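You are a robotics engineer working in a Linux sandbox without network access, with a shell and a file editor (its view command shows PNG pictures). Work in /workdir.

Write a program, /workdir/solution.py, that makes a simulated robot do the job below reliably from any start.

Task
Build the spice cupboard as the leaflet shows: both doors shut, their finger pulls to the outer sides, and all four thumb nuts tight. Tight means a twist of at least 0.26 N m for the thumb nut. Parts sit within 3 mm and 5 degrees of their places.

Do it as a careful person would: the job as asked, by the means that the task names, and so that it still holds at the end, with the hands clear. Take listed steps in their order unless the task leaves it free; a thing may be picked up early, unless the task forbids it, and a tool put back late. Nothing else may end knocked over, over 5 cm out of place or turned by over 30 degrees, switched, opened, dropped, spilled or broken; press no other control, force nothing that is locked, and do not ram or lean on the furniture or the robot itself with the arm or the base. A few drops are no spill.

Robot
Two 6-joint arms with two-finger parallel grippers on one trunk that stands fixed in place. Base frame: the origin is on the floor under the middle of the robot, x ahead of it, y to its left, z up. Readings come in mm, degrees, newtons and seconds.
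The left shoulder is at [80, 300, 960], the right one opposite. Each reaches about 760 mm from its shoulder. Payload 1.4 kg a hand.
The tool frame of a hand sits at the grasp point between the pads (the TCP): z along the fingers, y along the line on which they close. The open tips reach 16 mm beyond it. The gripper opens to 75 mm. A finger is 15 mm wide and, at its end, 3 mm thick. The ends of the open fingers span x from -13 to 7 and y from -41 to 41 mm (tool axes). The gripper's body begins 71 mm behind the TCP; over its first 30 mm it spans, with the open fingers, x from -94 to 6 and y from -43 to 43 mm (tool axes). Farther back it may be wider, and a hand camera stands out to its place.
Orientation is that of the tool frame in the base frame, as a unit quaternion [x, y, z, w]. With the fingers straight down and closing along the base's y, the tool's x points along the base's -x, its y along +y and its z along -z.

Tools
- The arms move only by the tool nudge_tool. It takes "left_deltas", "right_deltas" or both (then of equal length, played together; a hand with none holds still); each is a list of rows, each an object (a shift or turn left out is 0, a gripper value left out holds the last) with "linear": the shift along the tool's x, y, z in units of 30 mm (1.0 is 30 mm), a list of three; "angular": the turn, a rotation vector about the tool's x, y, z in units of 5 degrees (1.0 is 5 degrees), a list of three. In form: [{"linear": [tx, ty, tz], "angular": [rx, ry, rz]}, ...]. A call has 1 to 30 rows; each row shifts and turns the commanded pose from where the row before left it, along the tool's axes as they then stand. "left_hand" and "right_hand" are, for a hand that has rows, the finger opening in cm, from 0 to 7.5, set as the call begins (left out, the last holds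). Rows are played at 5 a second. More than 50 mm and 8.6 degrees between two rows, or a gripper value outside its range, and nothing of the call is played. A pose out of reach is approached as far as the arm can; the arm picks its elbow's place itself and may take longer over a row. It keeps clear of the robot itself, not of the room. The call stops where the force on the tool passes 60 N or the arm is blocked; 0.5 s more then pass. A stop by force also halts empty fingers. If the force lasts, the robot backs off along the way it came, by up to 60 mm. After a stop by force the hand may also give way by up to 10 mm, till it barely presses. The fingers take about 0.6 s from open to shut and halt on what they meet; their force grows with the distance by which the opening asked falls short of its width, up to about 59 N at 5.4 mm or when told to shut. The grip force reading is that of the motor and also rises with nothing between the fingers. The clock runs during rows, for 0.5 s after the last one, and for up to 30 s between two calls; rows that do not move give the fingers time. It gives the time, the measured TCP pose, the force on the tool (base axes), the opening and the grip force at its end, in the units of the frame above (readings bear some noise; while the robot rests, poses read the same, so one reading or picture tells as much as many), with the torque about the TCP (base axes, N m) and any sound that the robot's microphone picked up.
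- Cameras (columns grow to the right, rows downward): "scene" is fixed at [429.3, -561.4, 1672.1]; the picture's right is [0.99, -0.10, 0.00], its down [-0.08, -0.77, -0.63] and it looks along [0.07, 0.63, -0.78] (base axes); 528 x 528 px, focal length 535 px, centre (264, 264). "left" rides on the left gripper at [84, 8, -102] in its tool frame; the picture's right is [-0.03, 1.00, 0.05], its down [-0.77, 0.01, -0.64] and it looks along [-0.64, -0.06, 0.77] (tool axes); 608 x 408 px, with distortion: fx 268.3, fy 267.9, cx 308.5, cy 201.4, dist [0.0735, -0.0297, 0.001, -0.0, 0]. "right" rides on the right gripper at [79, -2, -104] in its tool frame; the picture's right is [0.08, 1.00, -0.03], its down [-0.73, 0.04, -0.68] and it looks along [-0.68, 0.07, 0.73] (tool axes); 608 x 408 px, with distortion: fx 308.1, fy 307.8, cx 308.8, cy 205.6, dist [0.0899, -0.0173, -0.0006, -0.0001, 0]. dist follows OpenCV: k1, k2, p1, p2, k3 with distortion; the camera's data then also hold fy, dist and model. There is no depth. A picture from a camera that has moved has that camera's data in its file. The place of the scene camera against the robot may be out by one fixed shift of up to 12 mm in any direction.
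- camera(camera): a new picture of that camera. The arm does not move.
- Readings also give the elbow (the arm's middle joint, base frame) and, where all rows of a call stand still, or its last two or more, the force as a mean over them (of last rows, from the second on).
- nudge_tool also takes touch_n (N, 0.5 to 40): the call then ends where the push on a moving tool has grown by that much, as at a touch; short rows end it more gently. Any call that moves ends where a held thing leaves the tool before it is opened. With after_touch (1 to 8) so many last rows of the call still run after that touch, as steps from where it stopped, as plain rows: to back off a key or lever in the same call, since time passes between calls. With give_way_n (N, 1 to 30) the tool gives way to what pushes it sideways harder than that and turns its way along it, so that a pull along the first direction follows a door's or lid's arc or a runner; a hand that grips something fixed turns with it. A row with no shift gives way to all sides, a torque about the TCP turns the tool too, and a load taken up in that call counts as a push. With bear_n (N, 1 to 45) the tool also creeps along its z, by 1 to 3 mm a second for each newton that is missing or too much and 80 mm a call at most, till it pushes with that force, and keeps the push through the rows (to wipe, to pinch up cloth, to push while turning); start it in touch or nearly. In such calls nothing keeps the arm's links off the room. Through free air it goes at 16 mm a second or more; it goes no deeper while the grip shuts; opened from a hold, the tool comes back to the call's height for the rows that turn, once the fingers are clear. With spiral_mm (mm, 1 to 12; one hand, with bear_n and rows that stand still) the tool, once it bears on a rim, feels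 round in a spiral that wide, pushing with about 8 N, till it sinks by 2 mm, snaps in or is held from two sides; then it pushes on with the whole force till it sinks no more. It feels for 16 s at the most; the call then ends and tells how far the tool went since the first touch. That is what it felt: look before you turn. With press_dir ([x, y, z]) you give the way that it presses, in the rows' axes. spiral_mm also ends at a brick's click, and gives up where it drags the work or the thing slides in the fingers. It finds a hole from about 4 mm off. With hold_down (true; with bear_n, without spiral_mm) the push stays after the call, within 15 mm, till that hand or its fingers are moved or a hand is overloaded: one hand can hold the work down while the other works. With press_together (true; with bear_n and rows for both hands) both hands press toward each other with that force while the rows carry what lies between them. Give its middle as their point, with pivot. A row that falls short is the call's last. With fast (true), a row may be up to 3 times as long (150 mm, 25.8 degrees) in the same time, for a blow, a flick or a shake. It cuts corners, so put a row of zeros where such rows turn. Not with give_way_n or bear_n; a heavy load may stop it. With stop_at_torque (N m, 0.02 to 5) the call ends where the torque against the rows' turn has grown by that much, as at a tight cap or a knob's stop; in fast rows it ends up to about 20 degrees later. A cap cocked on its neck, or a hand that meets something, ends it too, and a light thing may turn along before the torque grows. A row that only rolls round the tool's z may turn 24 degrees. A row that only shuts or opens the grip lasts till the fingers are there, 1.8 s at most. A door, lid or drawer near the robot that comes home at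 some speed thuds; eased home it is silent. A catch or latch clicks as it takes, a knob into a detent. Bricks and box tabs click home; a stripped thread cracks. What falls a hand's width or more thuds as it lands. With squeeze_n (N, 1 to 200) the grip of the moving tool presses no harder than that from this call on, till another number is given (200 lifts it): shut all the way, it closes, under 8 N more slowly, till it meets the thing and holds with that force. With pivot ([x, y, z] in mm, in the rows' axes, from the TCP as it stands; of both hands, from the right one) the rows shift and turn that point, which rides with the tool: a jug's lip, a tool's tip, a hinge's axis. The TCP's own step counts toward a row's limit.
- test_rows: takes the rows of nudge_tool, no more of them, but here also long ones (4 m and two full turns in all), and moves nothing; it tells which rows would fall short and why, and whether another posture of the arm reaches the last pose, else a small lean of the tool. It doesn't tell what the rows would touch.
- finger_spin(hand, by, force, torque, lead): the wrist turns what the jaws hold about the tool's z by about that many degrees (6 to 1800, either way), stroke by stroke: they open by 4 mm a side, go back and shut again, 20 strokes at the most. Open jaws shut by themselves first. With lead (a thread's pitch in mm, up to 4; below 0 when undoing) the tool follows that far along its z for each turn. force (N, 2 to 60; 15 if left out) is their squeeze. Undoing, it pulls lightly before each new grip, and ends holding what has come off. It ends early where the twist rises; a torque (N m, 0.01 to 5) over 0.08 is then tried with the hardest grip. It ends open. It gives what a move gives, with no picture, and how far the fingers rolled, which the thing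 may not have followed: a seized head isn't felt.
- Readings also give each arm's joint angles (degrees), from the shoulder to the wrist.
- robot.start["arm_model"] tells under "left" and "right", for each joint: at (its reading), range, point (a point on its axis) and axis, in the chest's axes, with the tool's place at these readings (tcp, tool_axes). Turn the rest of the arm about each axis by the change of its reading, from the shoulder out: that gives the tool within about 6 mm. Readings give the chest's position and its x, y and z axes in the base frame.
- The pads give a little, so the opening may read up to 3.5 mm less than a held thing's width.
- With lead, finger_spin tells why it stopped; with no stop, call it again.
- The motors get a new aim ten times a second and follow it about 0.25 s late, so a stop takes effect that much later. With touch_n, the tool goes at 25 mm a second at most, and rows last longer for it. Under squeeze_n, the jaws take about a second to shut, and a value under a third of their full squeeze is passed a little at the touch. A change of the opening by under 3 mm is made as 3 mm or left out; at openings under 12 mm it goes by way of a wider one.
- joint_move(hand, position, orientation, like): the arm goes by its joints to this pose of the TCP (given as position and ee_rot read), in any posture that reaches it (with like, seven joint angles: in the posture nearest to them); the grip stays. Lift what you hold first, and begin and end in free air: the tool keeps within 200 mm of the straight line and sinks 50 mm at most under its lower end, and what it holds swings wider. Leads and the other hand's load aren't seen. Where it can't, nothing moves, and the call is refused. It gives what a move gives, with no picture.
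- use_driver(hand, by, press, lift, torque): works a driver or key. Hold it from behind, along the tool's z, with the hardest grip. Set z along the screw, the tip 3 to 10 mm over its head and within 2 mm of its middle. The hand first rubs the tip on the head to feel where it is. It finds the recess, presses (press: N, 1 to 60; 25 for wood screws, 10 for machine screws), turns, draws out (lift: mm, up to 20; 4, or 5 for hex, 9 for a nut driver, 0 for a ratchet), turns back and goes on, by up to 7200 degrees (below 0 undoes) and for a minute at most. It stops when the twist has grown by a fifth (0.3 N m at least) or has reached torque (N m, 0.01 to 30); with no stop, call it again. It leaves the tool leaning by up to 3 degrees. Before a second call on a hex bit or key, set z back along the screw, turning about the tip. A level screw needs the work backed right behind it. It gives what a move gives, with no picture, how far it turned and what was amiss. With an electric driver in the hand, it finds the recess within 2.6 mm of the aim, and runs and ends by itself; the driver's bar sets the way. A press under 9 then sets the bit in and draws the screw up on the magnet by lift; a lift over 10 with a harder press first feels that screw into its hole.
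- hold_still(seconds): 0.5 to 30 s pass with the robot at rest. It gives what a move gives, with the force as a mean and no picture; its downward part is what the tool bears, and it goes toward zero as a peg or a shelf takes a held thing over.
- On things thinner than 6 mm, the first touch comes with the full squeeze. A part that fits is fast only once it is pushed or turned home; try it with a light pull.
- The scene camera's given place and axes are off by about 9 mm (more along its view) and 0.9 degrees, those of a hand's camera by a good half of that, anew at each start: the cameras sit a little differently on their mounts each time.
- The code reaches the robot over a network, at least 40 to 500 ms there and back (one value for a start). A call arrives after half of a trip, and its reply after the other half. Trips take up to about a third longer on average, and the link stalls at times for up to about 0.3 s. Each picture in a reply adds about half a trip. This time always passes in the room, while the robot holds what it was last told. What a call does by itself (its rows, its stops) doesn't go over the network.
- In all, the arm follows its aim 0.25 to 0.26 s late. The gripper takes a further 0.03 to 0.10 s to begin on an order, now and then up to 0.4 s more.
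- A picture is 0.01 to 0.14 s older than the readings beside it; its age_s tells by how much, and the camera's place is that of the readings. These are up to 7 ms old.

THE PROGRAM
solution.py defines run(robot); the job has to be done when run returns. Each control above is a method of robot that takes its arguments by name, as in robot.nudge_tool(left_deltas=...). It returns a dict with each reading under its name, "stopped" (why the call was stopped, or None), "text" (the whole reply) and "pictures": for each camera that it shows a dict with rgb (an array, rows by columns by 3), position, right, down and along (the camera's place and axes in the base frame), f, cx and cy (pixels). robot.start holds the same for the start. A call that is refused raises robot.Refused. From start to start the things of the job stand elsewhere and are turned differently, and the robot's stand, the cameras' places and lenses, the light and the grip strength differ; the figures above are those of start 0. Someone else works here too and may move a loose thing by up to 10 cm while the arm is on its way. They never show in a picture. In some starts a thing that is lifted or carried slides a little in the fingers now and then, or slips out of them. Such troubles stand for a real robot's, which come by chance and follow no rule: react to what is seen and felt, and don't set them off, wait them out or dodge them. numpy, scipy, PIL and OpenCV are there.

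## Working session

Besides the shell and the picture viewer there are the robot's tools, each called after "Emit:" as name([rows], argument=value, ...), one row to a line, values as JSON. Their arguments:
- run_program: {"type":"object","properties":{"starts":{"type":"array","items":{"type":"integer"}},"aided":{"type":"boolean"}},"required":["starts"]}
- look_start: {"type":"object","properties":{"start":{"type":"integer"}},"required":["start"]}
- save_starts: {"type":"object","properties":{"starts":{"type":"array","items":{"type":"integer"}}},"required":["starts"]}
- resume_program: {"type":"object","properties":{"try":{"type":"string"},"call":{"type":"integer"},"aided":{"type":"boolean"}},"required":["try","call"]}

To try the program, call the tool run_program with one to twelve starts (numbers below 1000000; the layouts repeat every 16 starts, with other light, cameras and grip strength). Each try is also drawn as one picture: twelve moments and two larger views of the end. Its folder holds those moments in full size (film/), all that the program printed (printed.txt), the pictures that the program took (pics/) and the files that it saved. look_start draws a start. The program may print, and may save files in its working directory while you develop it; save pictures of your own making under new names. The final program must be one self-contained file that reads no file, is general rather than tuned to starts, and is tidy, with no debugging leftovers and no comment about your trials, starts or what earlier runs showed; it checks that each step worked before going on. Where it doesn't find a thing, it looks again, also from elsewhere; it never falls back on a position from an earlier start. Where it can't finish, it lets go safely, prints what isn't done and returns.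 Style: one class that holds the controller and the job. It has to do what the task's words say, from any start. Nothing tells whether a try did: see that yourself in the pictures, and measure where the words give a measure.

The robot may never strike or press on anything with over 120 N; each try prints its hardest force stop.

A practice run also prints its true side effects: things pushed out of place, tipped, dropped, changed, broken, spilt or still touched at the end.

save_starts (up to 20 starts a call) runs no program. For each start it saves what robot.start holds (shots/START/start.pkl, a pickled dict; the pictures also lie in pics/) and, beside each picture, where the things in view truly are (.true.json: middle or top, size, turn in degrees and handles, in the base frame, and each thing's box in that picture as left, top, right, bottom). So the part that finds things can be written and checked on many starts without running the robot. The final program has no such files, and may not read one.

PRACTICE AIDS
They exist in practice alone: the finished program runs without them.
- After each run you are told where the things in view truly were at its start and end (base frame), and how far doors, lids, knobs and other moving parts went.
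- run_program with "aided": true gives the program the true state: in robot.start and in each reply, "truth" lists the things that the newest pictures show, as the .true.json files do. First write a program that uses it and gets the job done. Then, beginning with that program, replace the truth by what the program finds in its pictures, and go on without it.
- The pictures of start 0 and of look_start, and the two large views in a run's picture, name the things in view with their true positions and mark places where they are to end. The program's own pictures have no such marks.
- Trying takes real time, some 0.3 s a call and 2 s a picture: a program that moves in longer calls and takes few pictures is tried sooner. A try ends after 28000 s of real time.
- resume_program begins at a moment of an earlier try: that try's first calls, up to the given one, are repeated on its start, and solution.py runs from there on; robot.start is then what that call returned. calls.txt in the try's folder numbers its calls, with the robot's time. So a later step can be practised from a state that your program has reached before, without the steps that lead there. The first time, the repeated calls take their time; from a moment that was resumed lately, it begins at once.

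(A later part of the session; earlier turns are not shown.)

View /workdir/v/a.png

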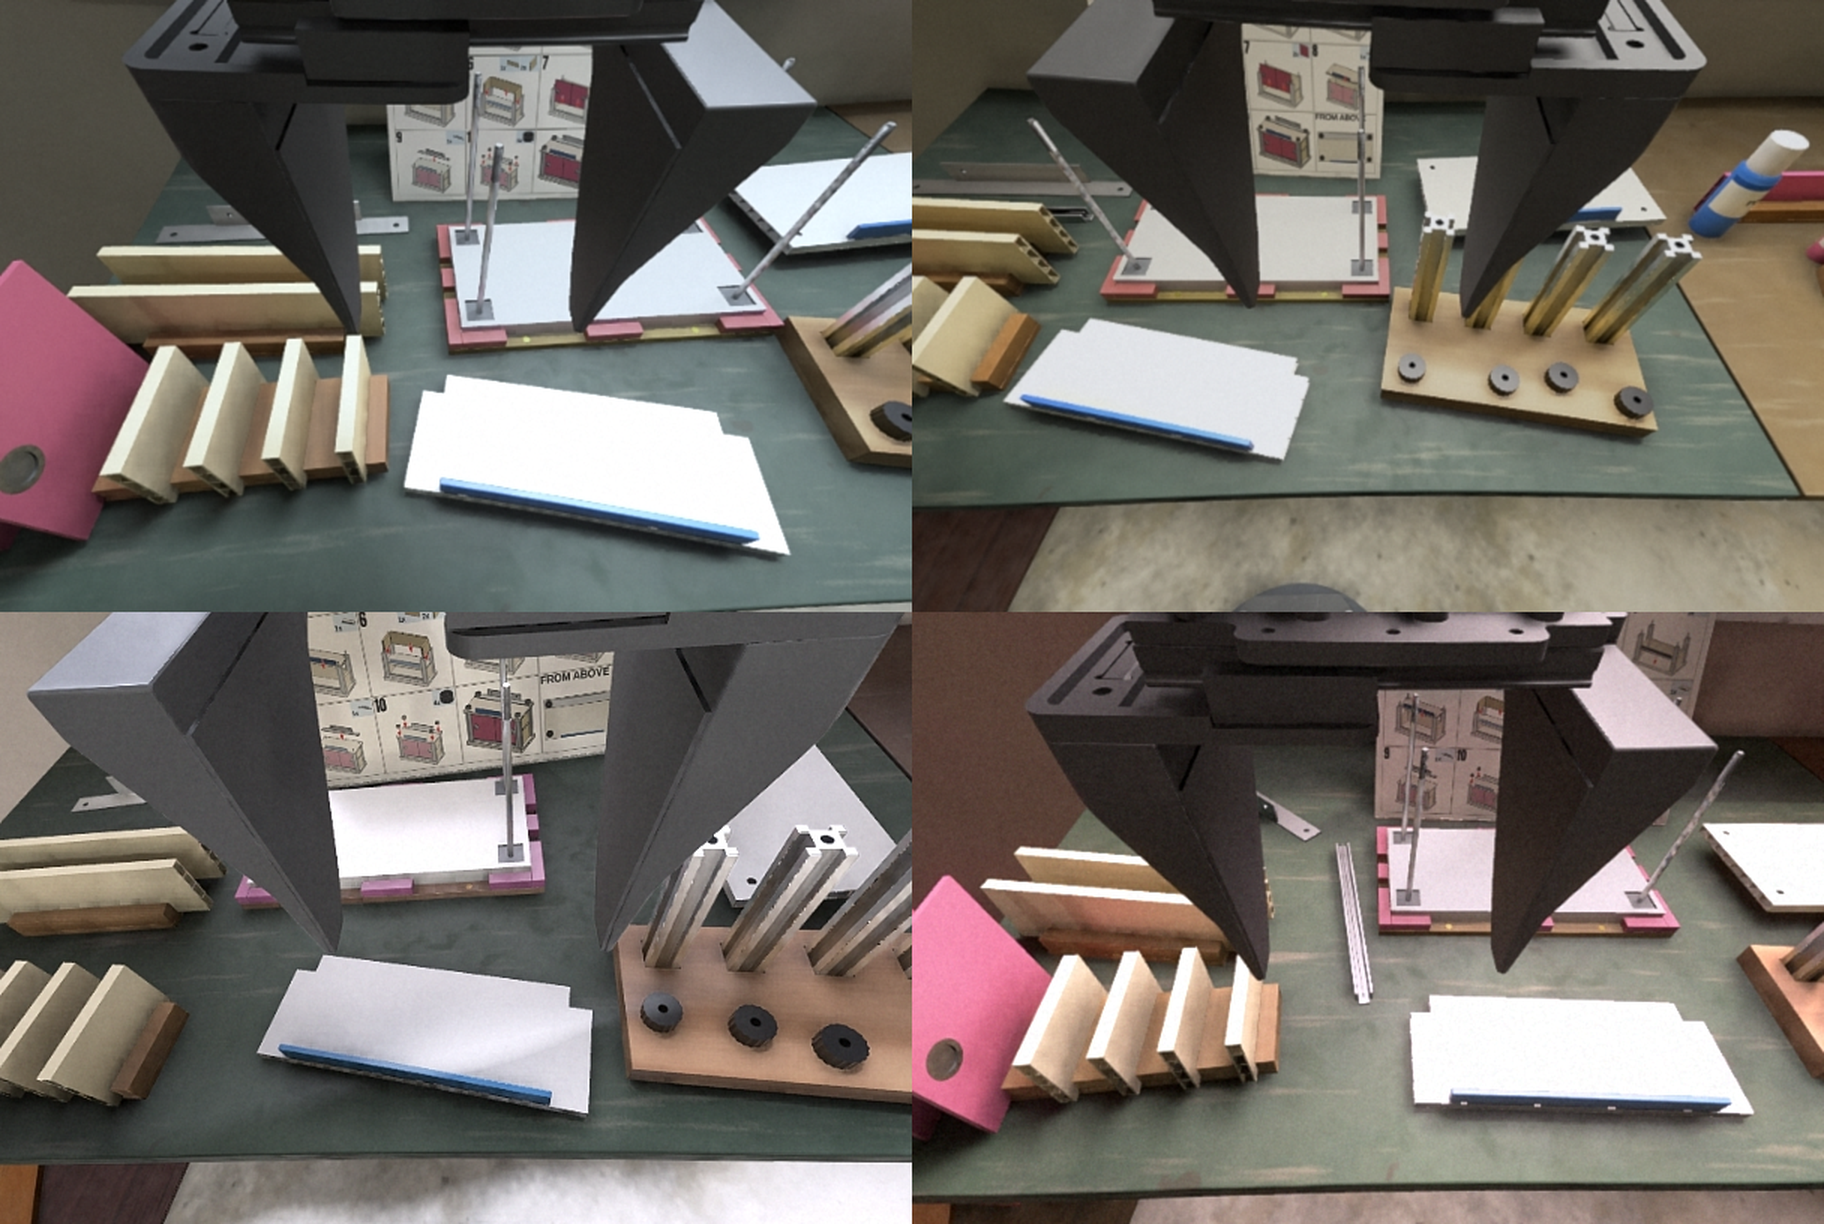

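```bash
cd /workdir; cat > solution.py <<'E'
import numpy as np, time, os, sys
from scipy.spatial.transform import Rotation as Rot
def run(robot):
    print(os.getcwd(), os.cpu_count(), sys.version)
    print([a for a in dir(robot) if not a.startswith('_')])
    print(robot.start.get('truth'))
    t=time.time()
    r=robot.nudge_tool(left_deltas=[{'linear':[0,0,-1]}]*3,right_deltas=[{'linear':[0,0,-1]}]*3)
    print(time.time()-t, r['text'], list(r), list(r['pictures'])); t=time.time()
    r=robot.nudge_tool(left_deltas=[{'linear':[0,0,0],'angular':[0,-1,0]}]*4)
    print(time.time()-t, r['text'], list(r['pictures'])); t=time.time()
    r=robot.camera(camera='left')
    print(time.time()-t, r['text'], list(r), list(r['pictures'])); t=time.time()
    r=robot.test_rows(left_deltas=[{'linear':[-15,0,0]}])
    print(time.time()-t, r['text'], list(r)); t=time.time()
    r=robot.joint_move(hand='left',position=[200,520,1050],orientation=[0,1,0,0])
    print(time.time()-t, r['text'], list(r)); t=time.time()
    r=robot.hold_still(seconds=10)
    print(time.time()-t, r['text'], list(r)); t=time.time()
    r=robot.camera(camera='scene')
    print(time.time()-t)
    t=time.time(); a=np.random.rand(1000,1000); a@a; print('mm',time.time()-t)
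E
```

```text
(no output)
```

Emit:
run_program(starts=[6], aided=true)

```text
start 6: the program crashed; ended at 4 s after 5 calls; force stops 0; side effects: none; picture: runs/003_start6/film.png
truly, at the start (base frame, mm): double track middle [596.0, 362.0, 732.0], turned -85.0 degrees; short plank middle [397.0, 376.0, 764.0], turned -177.0 degrees; short plank middle [400.0, 332.0, 764.0], turned -177.0 degrees; short plank middle [402.0, 288.0, 764.0], turned -177.0 degrees; notched shelf middle [382.0, 71.0, 739.0], turned -99.0 degrees; short plank middle [404.0, 244.0, 764.0], turned -177.0 degrees; long plank middle [497.0, 351.0, 764.0], turned 91.0 degrees; long plank middle [543.0, 352.0, 764.0], turned 91.0 degrees; cabinet top middle [674.0, -325.0, 757.0], turned -83.0 degrees; sliding door middle [392.0, 466.0, 800.0], turned 3.0 degrees; sliding door middle [395.0, 423.0, 800.0], turned 3.0 degrees; corner post middle [470.0, -175.0, 804.0], turned 85.0 degrees; hanging rail middle [653.0, 358.0, 740.0], turned -85.0 degrees; corner post middle [464.0, -235.0, 804.0], turned 85.0 degrees; corner post middle [459.0, -296.0, 804.0], turned 85.0 degrees; corner post middle [453.0, -356.0, 804.0], turned -92.0 degrees
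truly, at the end (base frame, mm): double track middle [596.0, 362.0, 732.0], turned -85.0 degrees; short plank middle [397.0, 376.0, 764.0], turned -177.0 degrees; short plank middle [400.0, 332.0, 764.0], turned -177.0 degrees; short plank middle [402.0, 288.0, 764.0], turned -177.0 degrees; notched shelf middle [382.0, 71.0, 739.0], turned -99.0 degrees; short plank middle [404.0, 244.0, 764.0], turned -177.0 degrees; long plank middle [497.0, 351.0, 764.0], turned 91.0 degrees; long plank middle [543.0, 352.0, 764.0], turned 91.0 degrees; cabinet top middle [674.0, -325.0, 757.0], turned -83.0 degrees; sliding door middle [392.0, 466.0, 800.0], turned 3.0 degrees; sliding door middle [395.0, 423.0, 800.0], turned 3.0 degrees; corner post middle [470.0, -175.0, 804.0], turned 85.0 degrees; hanging rail middle [653.0, 358.0, 740.0], turned -85.0 degrees; corner post middle [464.0, -235.0, 804.0], turned 85.0 degrees; corner post middle [459.0, -296.0, 804.0], turned 85.0 degrees; corner post middle [453.0, -356.0, 804.0], turned -92.0 degrees
ees)
left joints allow a turn about the tool's z of: [140.0, -100.0]
right joints allow a turn about the tool's z of: [90.0, -160.0]
chest position: [-0.1, 0.1, 960.1]
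chest axes: [[1.0, 0.0, 0.0], [0.0, 1.0, 0.0], [0.0, 0.0, 1.0]] ['stopped', 'text', 'time_s', 'left_position', 'left_ee_rot', 'left_ft_force', 'left_ft_torque', 'left_opening', 'left_finger_force', 'left_joint angles', 'left_elbow', 'right_position', 'right_ee_rot', 'right_ft_force', 'right_ft_torque', 'right_opening', 'right_finger_force', 'right_joint angles', 'right_elbow', 'right hand out of reach, approached as far as the arm can', "left joints allow a turn about the tool's z of", "right joints allow a turn about the tool's z of", 'chest position', 'chest axes', 'truth', 'pictures'] []
0.7883963584899902 time_s: 2.5
left_position: [354.2, 175.5, 984.6]
left_ee_rot: [0.003, 0.986, -0.003, 0.168]
left_ft_force: [2.3, -1.1, 2.4]
left_ft_torque: [0.02, 0.06, -0.05]
left_opening: 75.1
left_finger_force: 0.0
left_joint angles: [23.8, 2.5, 0.0, 100.7, 58.8, 97.4, 22.3]
left_elbow: [89.0, 287.0, 1223.9]
right_position: [308.2, -125.7, 1023.8]
right_ee_rot: [-0.002, 1.0, 0.002, 0.0]
right_ft_force: [-2.0, -0.6, -0.4]
right_ft_torque: [0.02, -0.07, -0.01]
right_opening: 75.1
right_finger_force: 0.1
right_joint angles: [30.7, 16.0, 0.0, 76.2, 87.7, 89.8, 30.6]
right_elbow: [139.9, -252.1, 1214.1]
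left joints allow a turn about the tool's z of: [150.0, -100.0]
chest position: [-0.1, 0.1, 960.1]
chest axes: [[1.0, 0.0, 0.0], [0.0, 1.0, 0.0], [0.0, 0.0, 1.0]] []
0.7195487022399902 taken ['stopped', 'text', 'taken', 'truth', 'pictures'] ['left']
0.23534607887268066 left hand would fall short: row 1 (row 1: joint 4 at its end (1 is at the shoulder); short by 291.0 mm and 0.0 degrees; no clear posture reaches the last pose from here) ['stopped', 'text', 'left hand would fall short', 'truth', 'pictures']
Traceback (most recent call last):
  File "solution.py", line 16, in run
    r=robot.joint_move(hand='left',position=[200,520,1050],orientation=[0,1,0,0])
Refused: it found no way there; nothing moved
```

```bash
cd /workdir; ls -R runs/003_start6; cut -c1-400 runs/003_start6/printed.txt | head -24; cut -c1-300 runs/003_start6/calls.txt
```

```text
runs/003_start6:
calls.txt
film
film.png
pics
printed.txt
solution.py

runs/003_start6/film:
00_0s.png
01_0s.png
02_0s.png
03_0s.png
04_0s.png
05_0s.png
06_4s.png
07_4s.png
08_4s.png
09_4s.png
10_4s.png
11_4s.png

runs/003_start6/pics:
000_left.json
000_left.png
000_right.json
000_right.png
000_scene.json
000_scene.png
003_left.json
003_left.png
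/workdir/runs/003_start6 2 3.13.15 (main, Aug  5 2026, 12:25:43) [GCC 15.3.0]
['Refused', 'start']
[{'name': 'double track', 'centre': [596.0, 362.0, 732.0], 'size': [235.0, 17.0, 13.0], 'yaw': -85.0, 'tilt': 0, 'foot_top_z': [725.0, 738.0]}, {'name': 'short plank', 'centre': [397.0, 376.0, 764.0], 'size': [89.0, 10.0, 65.0], 'yaw': -177.0, 'tilt': 0, 'foot_top_z': [732.0, 796.0]}, {'name': 'short plank', 'centre': [400.0, 332.0, 764.0], 'size': [89.0, 10.0, 65.0], 'yaw': -177.0, 'tilt': 0, 'fo
0.4746582508087158 time_s: 0.9
left_position: [352.5, 175.2, 982.2]
left_ee_rot: [0.0, 1.0, 0.0, -0.004]
left_ft_force: [0.8, 0.4, -1.0]
left_ft_torque: [-0.02, -0.06, -0.01]
left_opening: 75.1
left_finger_force: 0.0
left_joint angles: [20.3, 19.7, 0.0, 81.0, 79.7, 89.8, 20.2]
left_elbow: [162.3, 262.1, 1209.1]
right_position: [308.0, -125.8, 1023.8]
right_ee_rot: [-0.002, 1.0, 0.002, -0.001]
right_ft_force: [-2.5, -2.8, -2.2]
right_ft_torque: [0.01, -0.02, -0.01]
right_opening: 75.1
right_finger_force: 0.1
right_joint angles: [30.7, 16.1, 0.0, 76.2, 87.8, 89.8, 30.5]
right_elbow: [139.9, -252.1, 1214.1]
right hand out of reach, approached as far as the arm can: row 1 (row 1: joint 4 at its end (1 is at the shoulder); short by 6.0 mm and 0.0 degrees)
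left joints allow a turn about the tool's z of: [140.0, -100.0]
right joints allow a turn about the tool's z of: [90.0, -160.0]
chest position: [-0.1, 0.1, 960.1]
1 0.9 s nudge_tool
2 2.5 s nudge_tool
3 2.8 s camera
4 3.2 s test_rows
```

View /workdir/runs/003_start6/film.png

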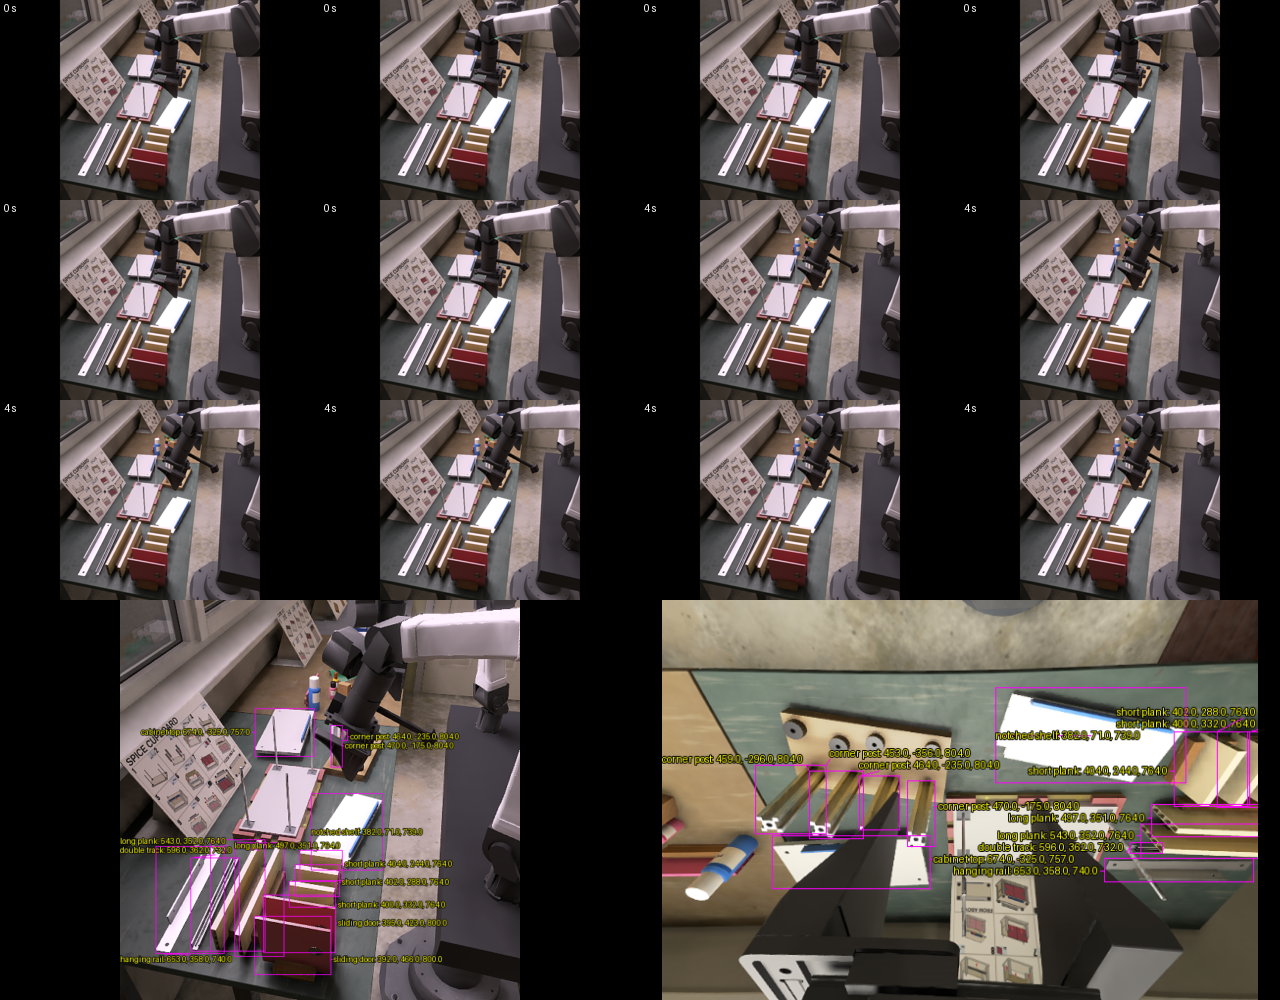

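```bash
cd /workdir; cat > t1.py <<'E'
import json,pickle,numpy as np
np.set_printoptions(precision=0,suppress=True,linewidth=200)
F={0:[(429.5,357.5),(489.5,343),(488.5,482),(553,462.5)],
1:[(1222-792,466),(1284-792,428)],
2:[(360,1224-792),(425,1251-792),(455,1138-792),(515,1162-792)],
3:[(1133-792,1161-792),(1193-792,1143-792),(1212-792,1266-792),(1277-792,1240-792)],
4:[(400,385),(462,420),(503,303)],
5:[(1215-792,324),(1278-792,314),(1268-792,455),(1338-792,439)],
6:[(254,1239-792),(336,1246-792),(310,1124-792),(381,1130-792)],
7:[(1204-792,1241-792),(1260-792,1202-792)],
8:[(347,445),(386,483)],
9:[(1107-792,375),(1153-792,358),(1219-792,424),(1262-792,402)],
10:[(466,1250-792),(520,1203-792)],
11:[(1090-792,1144-792),(1146-792,1114-792),(1181-792,1255-792),(1242-792,1219-792)],
12:[(333,384),(383,407),(412,314),(461,329)],
13:[(1222-792,480),(1275-792,443)],
14:[(344,1243-792),(379,1267-792),(446,1197-792),(484,1218-792)],
15:[(1099-792,1240-792),(1160-792,1272-792)]}
for s in range(16):
    T=json.load(open(f'shots/{s}/pics/000_scene.true.json'))['things']
    d=pickle.load(open(f'shots/{s}/start.pkl','rb')); p=d['pictures']['scene']
    tz=[t for t in T if t['name']=='double track'][0]
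    z=tz['foot_top_z'][0]; sc=tz['size'][0]/218
    P=[]
    for u,v in F[s]:
        r=p['along']+p['right']*(u/1.5-p['cx'])/p['f']+p['down']*(v/1.5-p['cy'])/p['f']
        P.append((p['position']+r*(z+22-p['position'][2])/r[2])[:2])
    g=lambda n,sh:[ (round(np.hypot(t['centre'][0]-60,t['centre'][1]-sh))) for t in T if t['name']==n]
    print(s,z,round(sc,3),*P,'| track',g('double track',300),'rail',g('hanging rail',300),'top',g('cabinet top',-300),'postsL',g('corner post',300))
E
python3 t1.py
```

```text
0 733.0 1.0 [566. 249.] [663. 270.] [616.  17.] [710.  39.] | track [527] rail [693] top [670] postsL [578, 627, 677, 728]
1 725.0 1.087 [ 479. -117.] [ 590. -117.] | track [541] rail [582] top [564] postsL [682, 719, 760, 803]
2 739.0 1.005 [570. 255.] [474. 243.] [590.  28.] [493.  22.] | track [688] rail [540] top [542] postsL [582, 634, 686, 739]
3 722.0 0.972 [466. 135.] [561. 133.] [474. -93.] [569. -90.] | track [726] rail [573] top [490] postsL [565, 609, 655, 701]
4 725.0 0.982 [591.  67.] [493.  71.] [ 585. -162.] | track [489] rail [672] top [526] postsL [671, 715, 761, 808]
5 740.0 1.041 [418. 348.] [519. 366.] [477. 101.] [578. 124.] | track [318] rail [578] top [542] postsL [512, 566, 621, 676]
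6 725.0 1.078 [628. 153.] [526. 137.] [ 651. -106.] [ 545. -120.] | track [540] rail [596] top [615] postsL [627, 670, 717, 765]
7 729.0 1.041 [ 516. -109.] [ 624. -123.] | track [604] rail [725] top [579] postsL [694, 731, 770, 811]
8 726.0 0.972 [591.  68.] [497.  94.] | track [587] rail [643] top [612] postsL [573, 620, 669, 718]
9 737.0 0.972 [459. 209.] [555. 226.] [490. -31.] [585.  -7.] | track [463] rail [584] top [560] postsL [601, 649, 698, 748]
10 737.0 1.092 [ 482. -160.] [ 603. -167.] | track [695] rail [605] top [596] postsL [664, 714, 767, 820]
11 724.0 1.096 [444. 267.] [551. 282.] [475.  16.] [584.  28.] | track [522] rail [584] top [651] postsL [511, 560, 613, 667]
12 730.0 1.005 [537. 276.] [439. 258.] [592.  38.] [496.  10.] | track [469] rail [551] top [622] postsL [587, 625, 668, 711]
13 732.0 0.991 [472. -67.] [572. -45.] | track [470] rail [623] top [630] postsL [617, 667, 718, 770]
14 737.0 1.009 [479. 409.] [394. 379.] [534. 188.] [448. 154.] | track [494] rail [612] top [665] postsL [521, 564, 609, 656]
15 720.0 1.092 [535. 204.] [430. 191.] | track [470] rail [529] top [662] postsL [611, 666, 720, 777]
```

```bash
mkdir -p /workdir/dev; cd /workdir; cat > dev/kin.py <<'E'
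import numpy as np, pickle, time
from scipy.spatial.transform import Rotation as Rot
np.set_printoptions(precision=2,suppress=True,linewidth=200)
SIDE={'left':1.0,'right':-1.0}
UPPER,FORE,BEND,WRIST,HAND,CRANK=264.0,252.24,np.radians(13.76),74.0,166.3,44.0
LO=np.radians([-148,-88,16,-88,-88,-118]);HI=np.radians([148,118,175,88,88,118])
def turn(axis,a):
    a=np.asarray(a,float);T=np.zeros(a.shape+(4,4));T[...]=np.eye(4)
    i,j=(axis+1)%3,(axis+2)%3
    T[...,i,i]=T[...,j,j]=np.cos(a);T[...,j,i]=np.sin(a);T[...,i,j]=-np.sin(a);return T
def shift(x,y,z):
    T=np.eye(4);T[:3,3]=x,y,z;return T
def inv(T): return np.linalg.inv(T)
def fk(h,q):
    q=np.asarray(q)
    T=shift(60,300*SIDE[h],960)@turn(2,q[...,0])@shift(20,0,0)@turn(1,q[...,1])@shift(0,0,UPPER)@turn(1,q[...,2]-BEND)@shift(0,0,FORE)
    T=T@turn(1,q[...,3]+BEND-np.pi)@shift(0,0,-WRIST)@turn(0,q[...,4])@turn(2,q[...,5])@shift(-CRANK,0,-HAND)
    return T@np.diag([-1.,1,-1,1])
def ik(h,T):
    z,x=T[...,:3,2],T[...,:3,0]
    W=T[...,:3,3]-HAND*z-CRANK*x-[60,300*SIDE[h],960]
    f=np.arctan2(W[...,1],W[...,0]);c,s=np.cos(f),np.sin(f)
    b=np.arcsin(np.clip(-s*z[...,0]+c*z[...,1],-1,1))
    p=np.arctan2(c*z[...,0]+s*z[...,1],-z[...,2])
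    r=np.hypot(W[...,0],W[...,1])-20-WRIST*np.sin(p);u=W[...,2]+WRIST*np.cos(p)
    k=(r*r+u*u-UPPER**2-FORE**2)/(2*UPPER*FORE)
    e=np.arccos(np.clip(k,-1,1))
    a2=np.arctan2(r,u)-np.arctan2(FORE*np.sin(e),UPPER+FORE*np.cos(e))
    M=np.swapaxes(turn(2,f)@turn(1,-p)@turn(0,b),-1,-2)[...,:3,:3]@(-x)[...,None]
    return np.stack([f,a2,e+BEND,np.pi-p-a2-e-BEND,b,np.arctan2(M[...,1,0],M[...,0,0])],-1)
def okq(q): return np.all((q>LO)&(q<HI),-1)
def joints(r,h):
    j=np.array(r[h+'_joint angles']);s=SIDE[h]
    return np.radians([-s*j[0],j[1],j[3],j[4],s*(j[5]-90),s*j[6]])
def pose(r,h):
    T=np.eye(4);T[:3,:3]=Rot.from_quat(r[h+'_ee_rot']).as_matrix();T[:3,3]=r[h+'_position'];return T
def diff(A,B):
    return np.r_[B[:3,3]-A[:3,3],np.degrees(Rot.from_matrix(B[:3,:3]@A[:3,:3].T).as_rotvec())]
def tool(x,y,z,yaw=0,tilt=0,roll=0):
    return shift(x,y,z)@turn(2,np.radians(yaw))@turn(1,-np.radians(tilt))@turn(2,np.radians(roll))@np.diag([-1.,1,-1,1])
class Arm:
    def __init__(s,robot):
        s.robot=robot;s.r=robot.start;s.cmd={h:pose(s.r,h) for h in SIDE};s.log=[];s.n=0
    def rows(s,h,Ts):
        out=[];A=s.cmd[h]
        for T in Ts:
            D=inv(A)@T;A=T
            out.append({'linear':(D[:3,3]/30).tolist(),'angular':(np.degrees(Rot.from_matrix(D[:3,:3]).as_rotvec())/5).tolist()})
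        return out
    def play(s,h,Ts,grip=None,**k):
        for i in range(0,len(Ts),30):
            a={h+'_deltas':s.rows(h,Ts[i:i+30])}
            if grip is not None:a[h+'_hand']=grip/10
            s.r=s.robot.nudge_tool(**a,**k);s.cmd[h]=Ts[i:i+30][-1]
            s.say()
        return s.r
    def say(s):
        ex=[l for l in s.r['text'].split('\n') if not l.startswith(('left_','right_','time_s','chest','left joints','right joints'))]
        if ex or s.r['stopped']:print('  !',s.r['stopped'],ex)
    def go(s,h,T,still=1,**k):
        q0,q1=ik(h,s.cmd[h]),ik(h,T)
        if not okq(q1): print('unreachable',np.degrees(q1)); return
        n=1
        while True:
            Ts=fk(h,np.linspace(q0,q1,n+1))
            d=np.array([diff(a,b) for a,b in zip(Ts,Ts[1:])])
            if np.linalg.norm(d[:,:3],axis=1).max()<40 and np.linalg.norm(d[:,3:],axis=1).max()<8:break
            n+=1
        return s.play(h,list(Ts[1:])+[Ts[-1]]*still,**k)
    def line(s,h,d,n,still=0,**k):
        T=s.cmd[h];Ts=[shift(*(np.array(d)*(i+1)/n))@T for i in range(n)]
        return s.play(h,Ts+[Ts[-1]]*still,**k)
    def pic(s,c,tag=''):
        a=s.robot.camera(camera=c)
        s.n+=1
        pickle.dump(dict(cam=c,tag=tag,pic=a['pictures'][c],truth=a.get('truth'),r={k:v for k,v in s.r.items() if k!='pictures'},cmd=dict(s.cmd)),open(f'p{s.n:03d}.pkl','wb'))
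        return a['pictures'][c]
    def show(s,h,tag=''):
        print(tag,'t',s.r['time_s'],'d',diff(s.cmd[h],pose(s.r,h)),'dq',np.degrees(joints(s.r,h)-ik(h,s.cmd[h])),'F',s.r[h+'_ft_force'],s.r[h+'_ft_torque'],s.r[h+'_opening'])
E
cat > t2.py <<'E'
import sys;sys.path.insert(0,'dev')
from kin import *
for s in range(0,16,3):
    d=pickle.load(open(f'shots/{s}/start.pkl','rb'))
    for h in SIDE:
        m=d['arm_model'][h];q=joints({h+'_joint angles':m['at']},h)
        T=np.eye(4);T[:3,:3]=np.array(m['tool_axes']).T;T[:3,3]=np.array(m['tcp'])+[0,0,960]
        p=d['pictures'][h];C=np.eye(4);C[:3,:3]=np.c_[p['right'],p['down'],p['along']];C[:3,3]=p['position']
        X=inv(T)@C
        print(diff(fk(h,q),T)[:3],diff(fk(h,q),pose(d,h)),np.abs(ik(h,fk(h,q))-q).max()<1e-6,X[:3,3],X[:3,2],p['f'],p['dist'][:2])
E
python3 t2.py
cat > solution.py <<'E'
import sys;sys.path.insert(0,'/workdir/dev')
from kin import *
def run(robot):
    t0=time.time();print(t0)
    a=Arm(robot);h='left'
    a.go(h,tool(450,300,1020,0,40));a.show(h,'go')
    for i in range(3): a.line(h,[0,0,0],3);a.show(h,'still')
    for ax in range(3):
        for d in [1,1,1,1,1,-1,-1,-1,-1,-1]:
            v=np.zeros(3);v[ax]=d
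            a.line(h,v,1,still=1);a.show(h,f'step{ax} {d}')
    a.go(h,tool(650,300,1050,0,70));a.show(h,'go')
    for i in range(2): a.line(h,[0,0,0],3);a.show(h,'still')
    for v in [[0,0,10],[0,0,-10],[0,10,0],[0,-10,0],[10,0,0],[-10,0,0]]:
        a.line(h,v,2,still=1);a.show(h,f'step{v}')
    print(time.time()-t0)
E
```

```text
[0.08 0.02 0.01] [-0.02 -0.28 -0.09  0.09 -0.03  0.08] True [  83.88    6.98 -101.15] [-0.64 -0.06  0.77] 268.3 [ 0.07 -0.03]
[ 0.03 -0.01  0.03] [-0.07  0.09  0.03  0.05 -0.02 -0.09] True [  79.76   -3.04 -104.77] [-0.67  0.07  0.74] 308.1 [ 0.09 -0.02]
[ 0.03  0.05 -0.03] [-0.07  0.25 -0.13  0.04  0.05  0.04] True [ 80.14   0.79 -99.91] [-0.6  -0.07  0.79] 299.3 [ 0.1  -0.04]
[-0.03 -0.05  0.04] [-0.13 -0.05  0.14  0.02  0.03 -0.01] True [  78.5   -10.42 -102.  ] [-0.58  0.07  0.81] 303.3 [ 0.05 -0.02]
[-0.03  0.03  0.02] [-0.03  0.03 -0.08  0.05  0.09 -0.  ] True [  79.37    3.33 -101.28] [-0.6  -0.02  0.8 ] 271.4 [ 0.08 -0.01]
[ 0.   -0.02  0.03] [-0.1  -0.02  0.03 -0.03 -0.04  0.04] True [  82.     -2.79 -100.74] [-0.56  0.01  0.83] 264.1 [ 0.1  -0.03]
[-0.03 -0.01  0.02] [ 0.07 -0.11  0.02 -0.   -0.07 -0.03] True [  87.      5.2  -104.94] [-0.59 -0.07  0.8 ] 312.7 [ 0.1  -0.01]
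[ 0.01 -0.   -0.03] [-0.19  0.2  -0.13  0.02  0.05  0.02] True [  87.12   -3.53 -103.9 ] [-0.62  0.    0.78] 322.0 [ 0.1  -0.03]
[-0.05 -0.04 -0.02] [ 0.05 -0.04 -0.02  0.07 -0.   -0.03] True [  78.6     7.51 -100.54] [-0.68 -0.04  0.73] 332.5 [ 0.07 -0.02]
[-0.03 -0.01 -0.03] [ 0.07 -0.21  0.07  0.03 -0.07 -0.08] True [  81.65   -7.73 -105.82] [-0.62  0.04  0.78] 313.1 [ 0.09 -0.02]
[-0.06 -0.03  0.05] [-0.06 -0.03  0.15 -0.   -0.04 -0.01] True [ 77.16  12.8  -99.87] [-0.62 -0.01  0.78] 292.6 [ 0.1  -0.03]
[ 0.05 -0.01  0.02] [-0.25  0.09  0.12  0.05 -0.08 -0.07] True [  82.81   -8.71 -104.22] [-0.55  0.06  0.83] 287.4 [ 0.1  -0.02]
```

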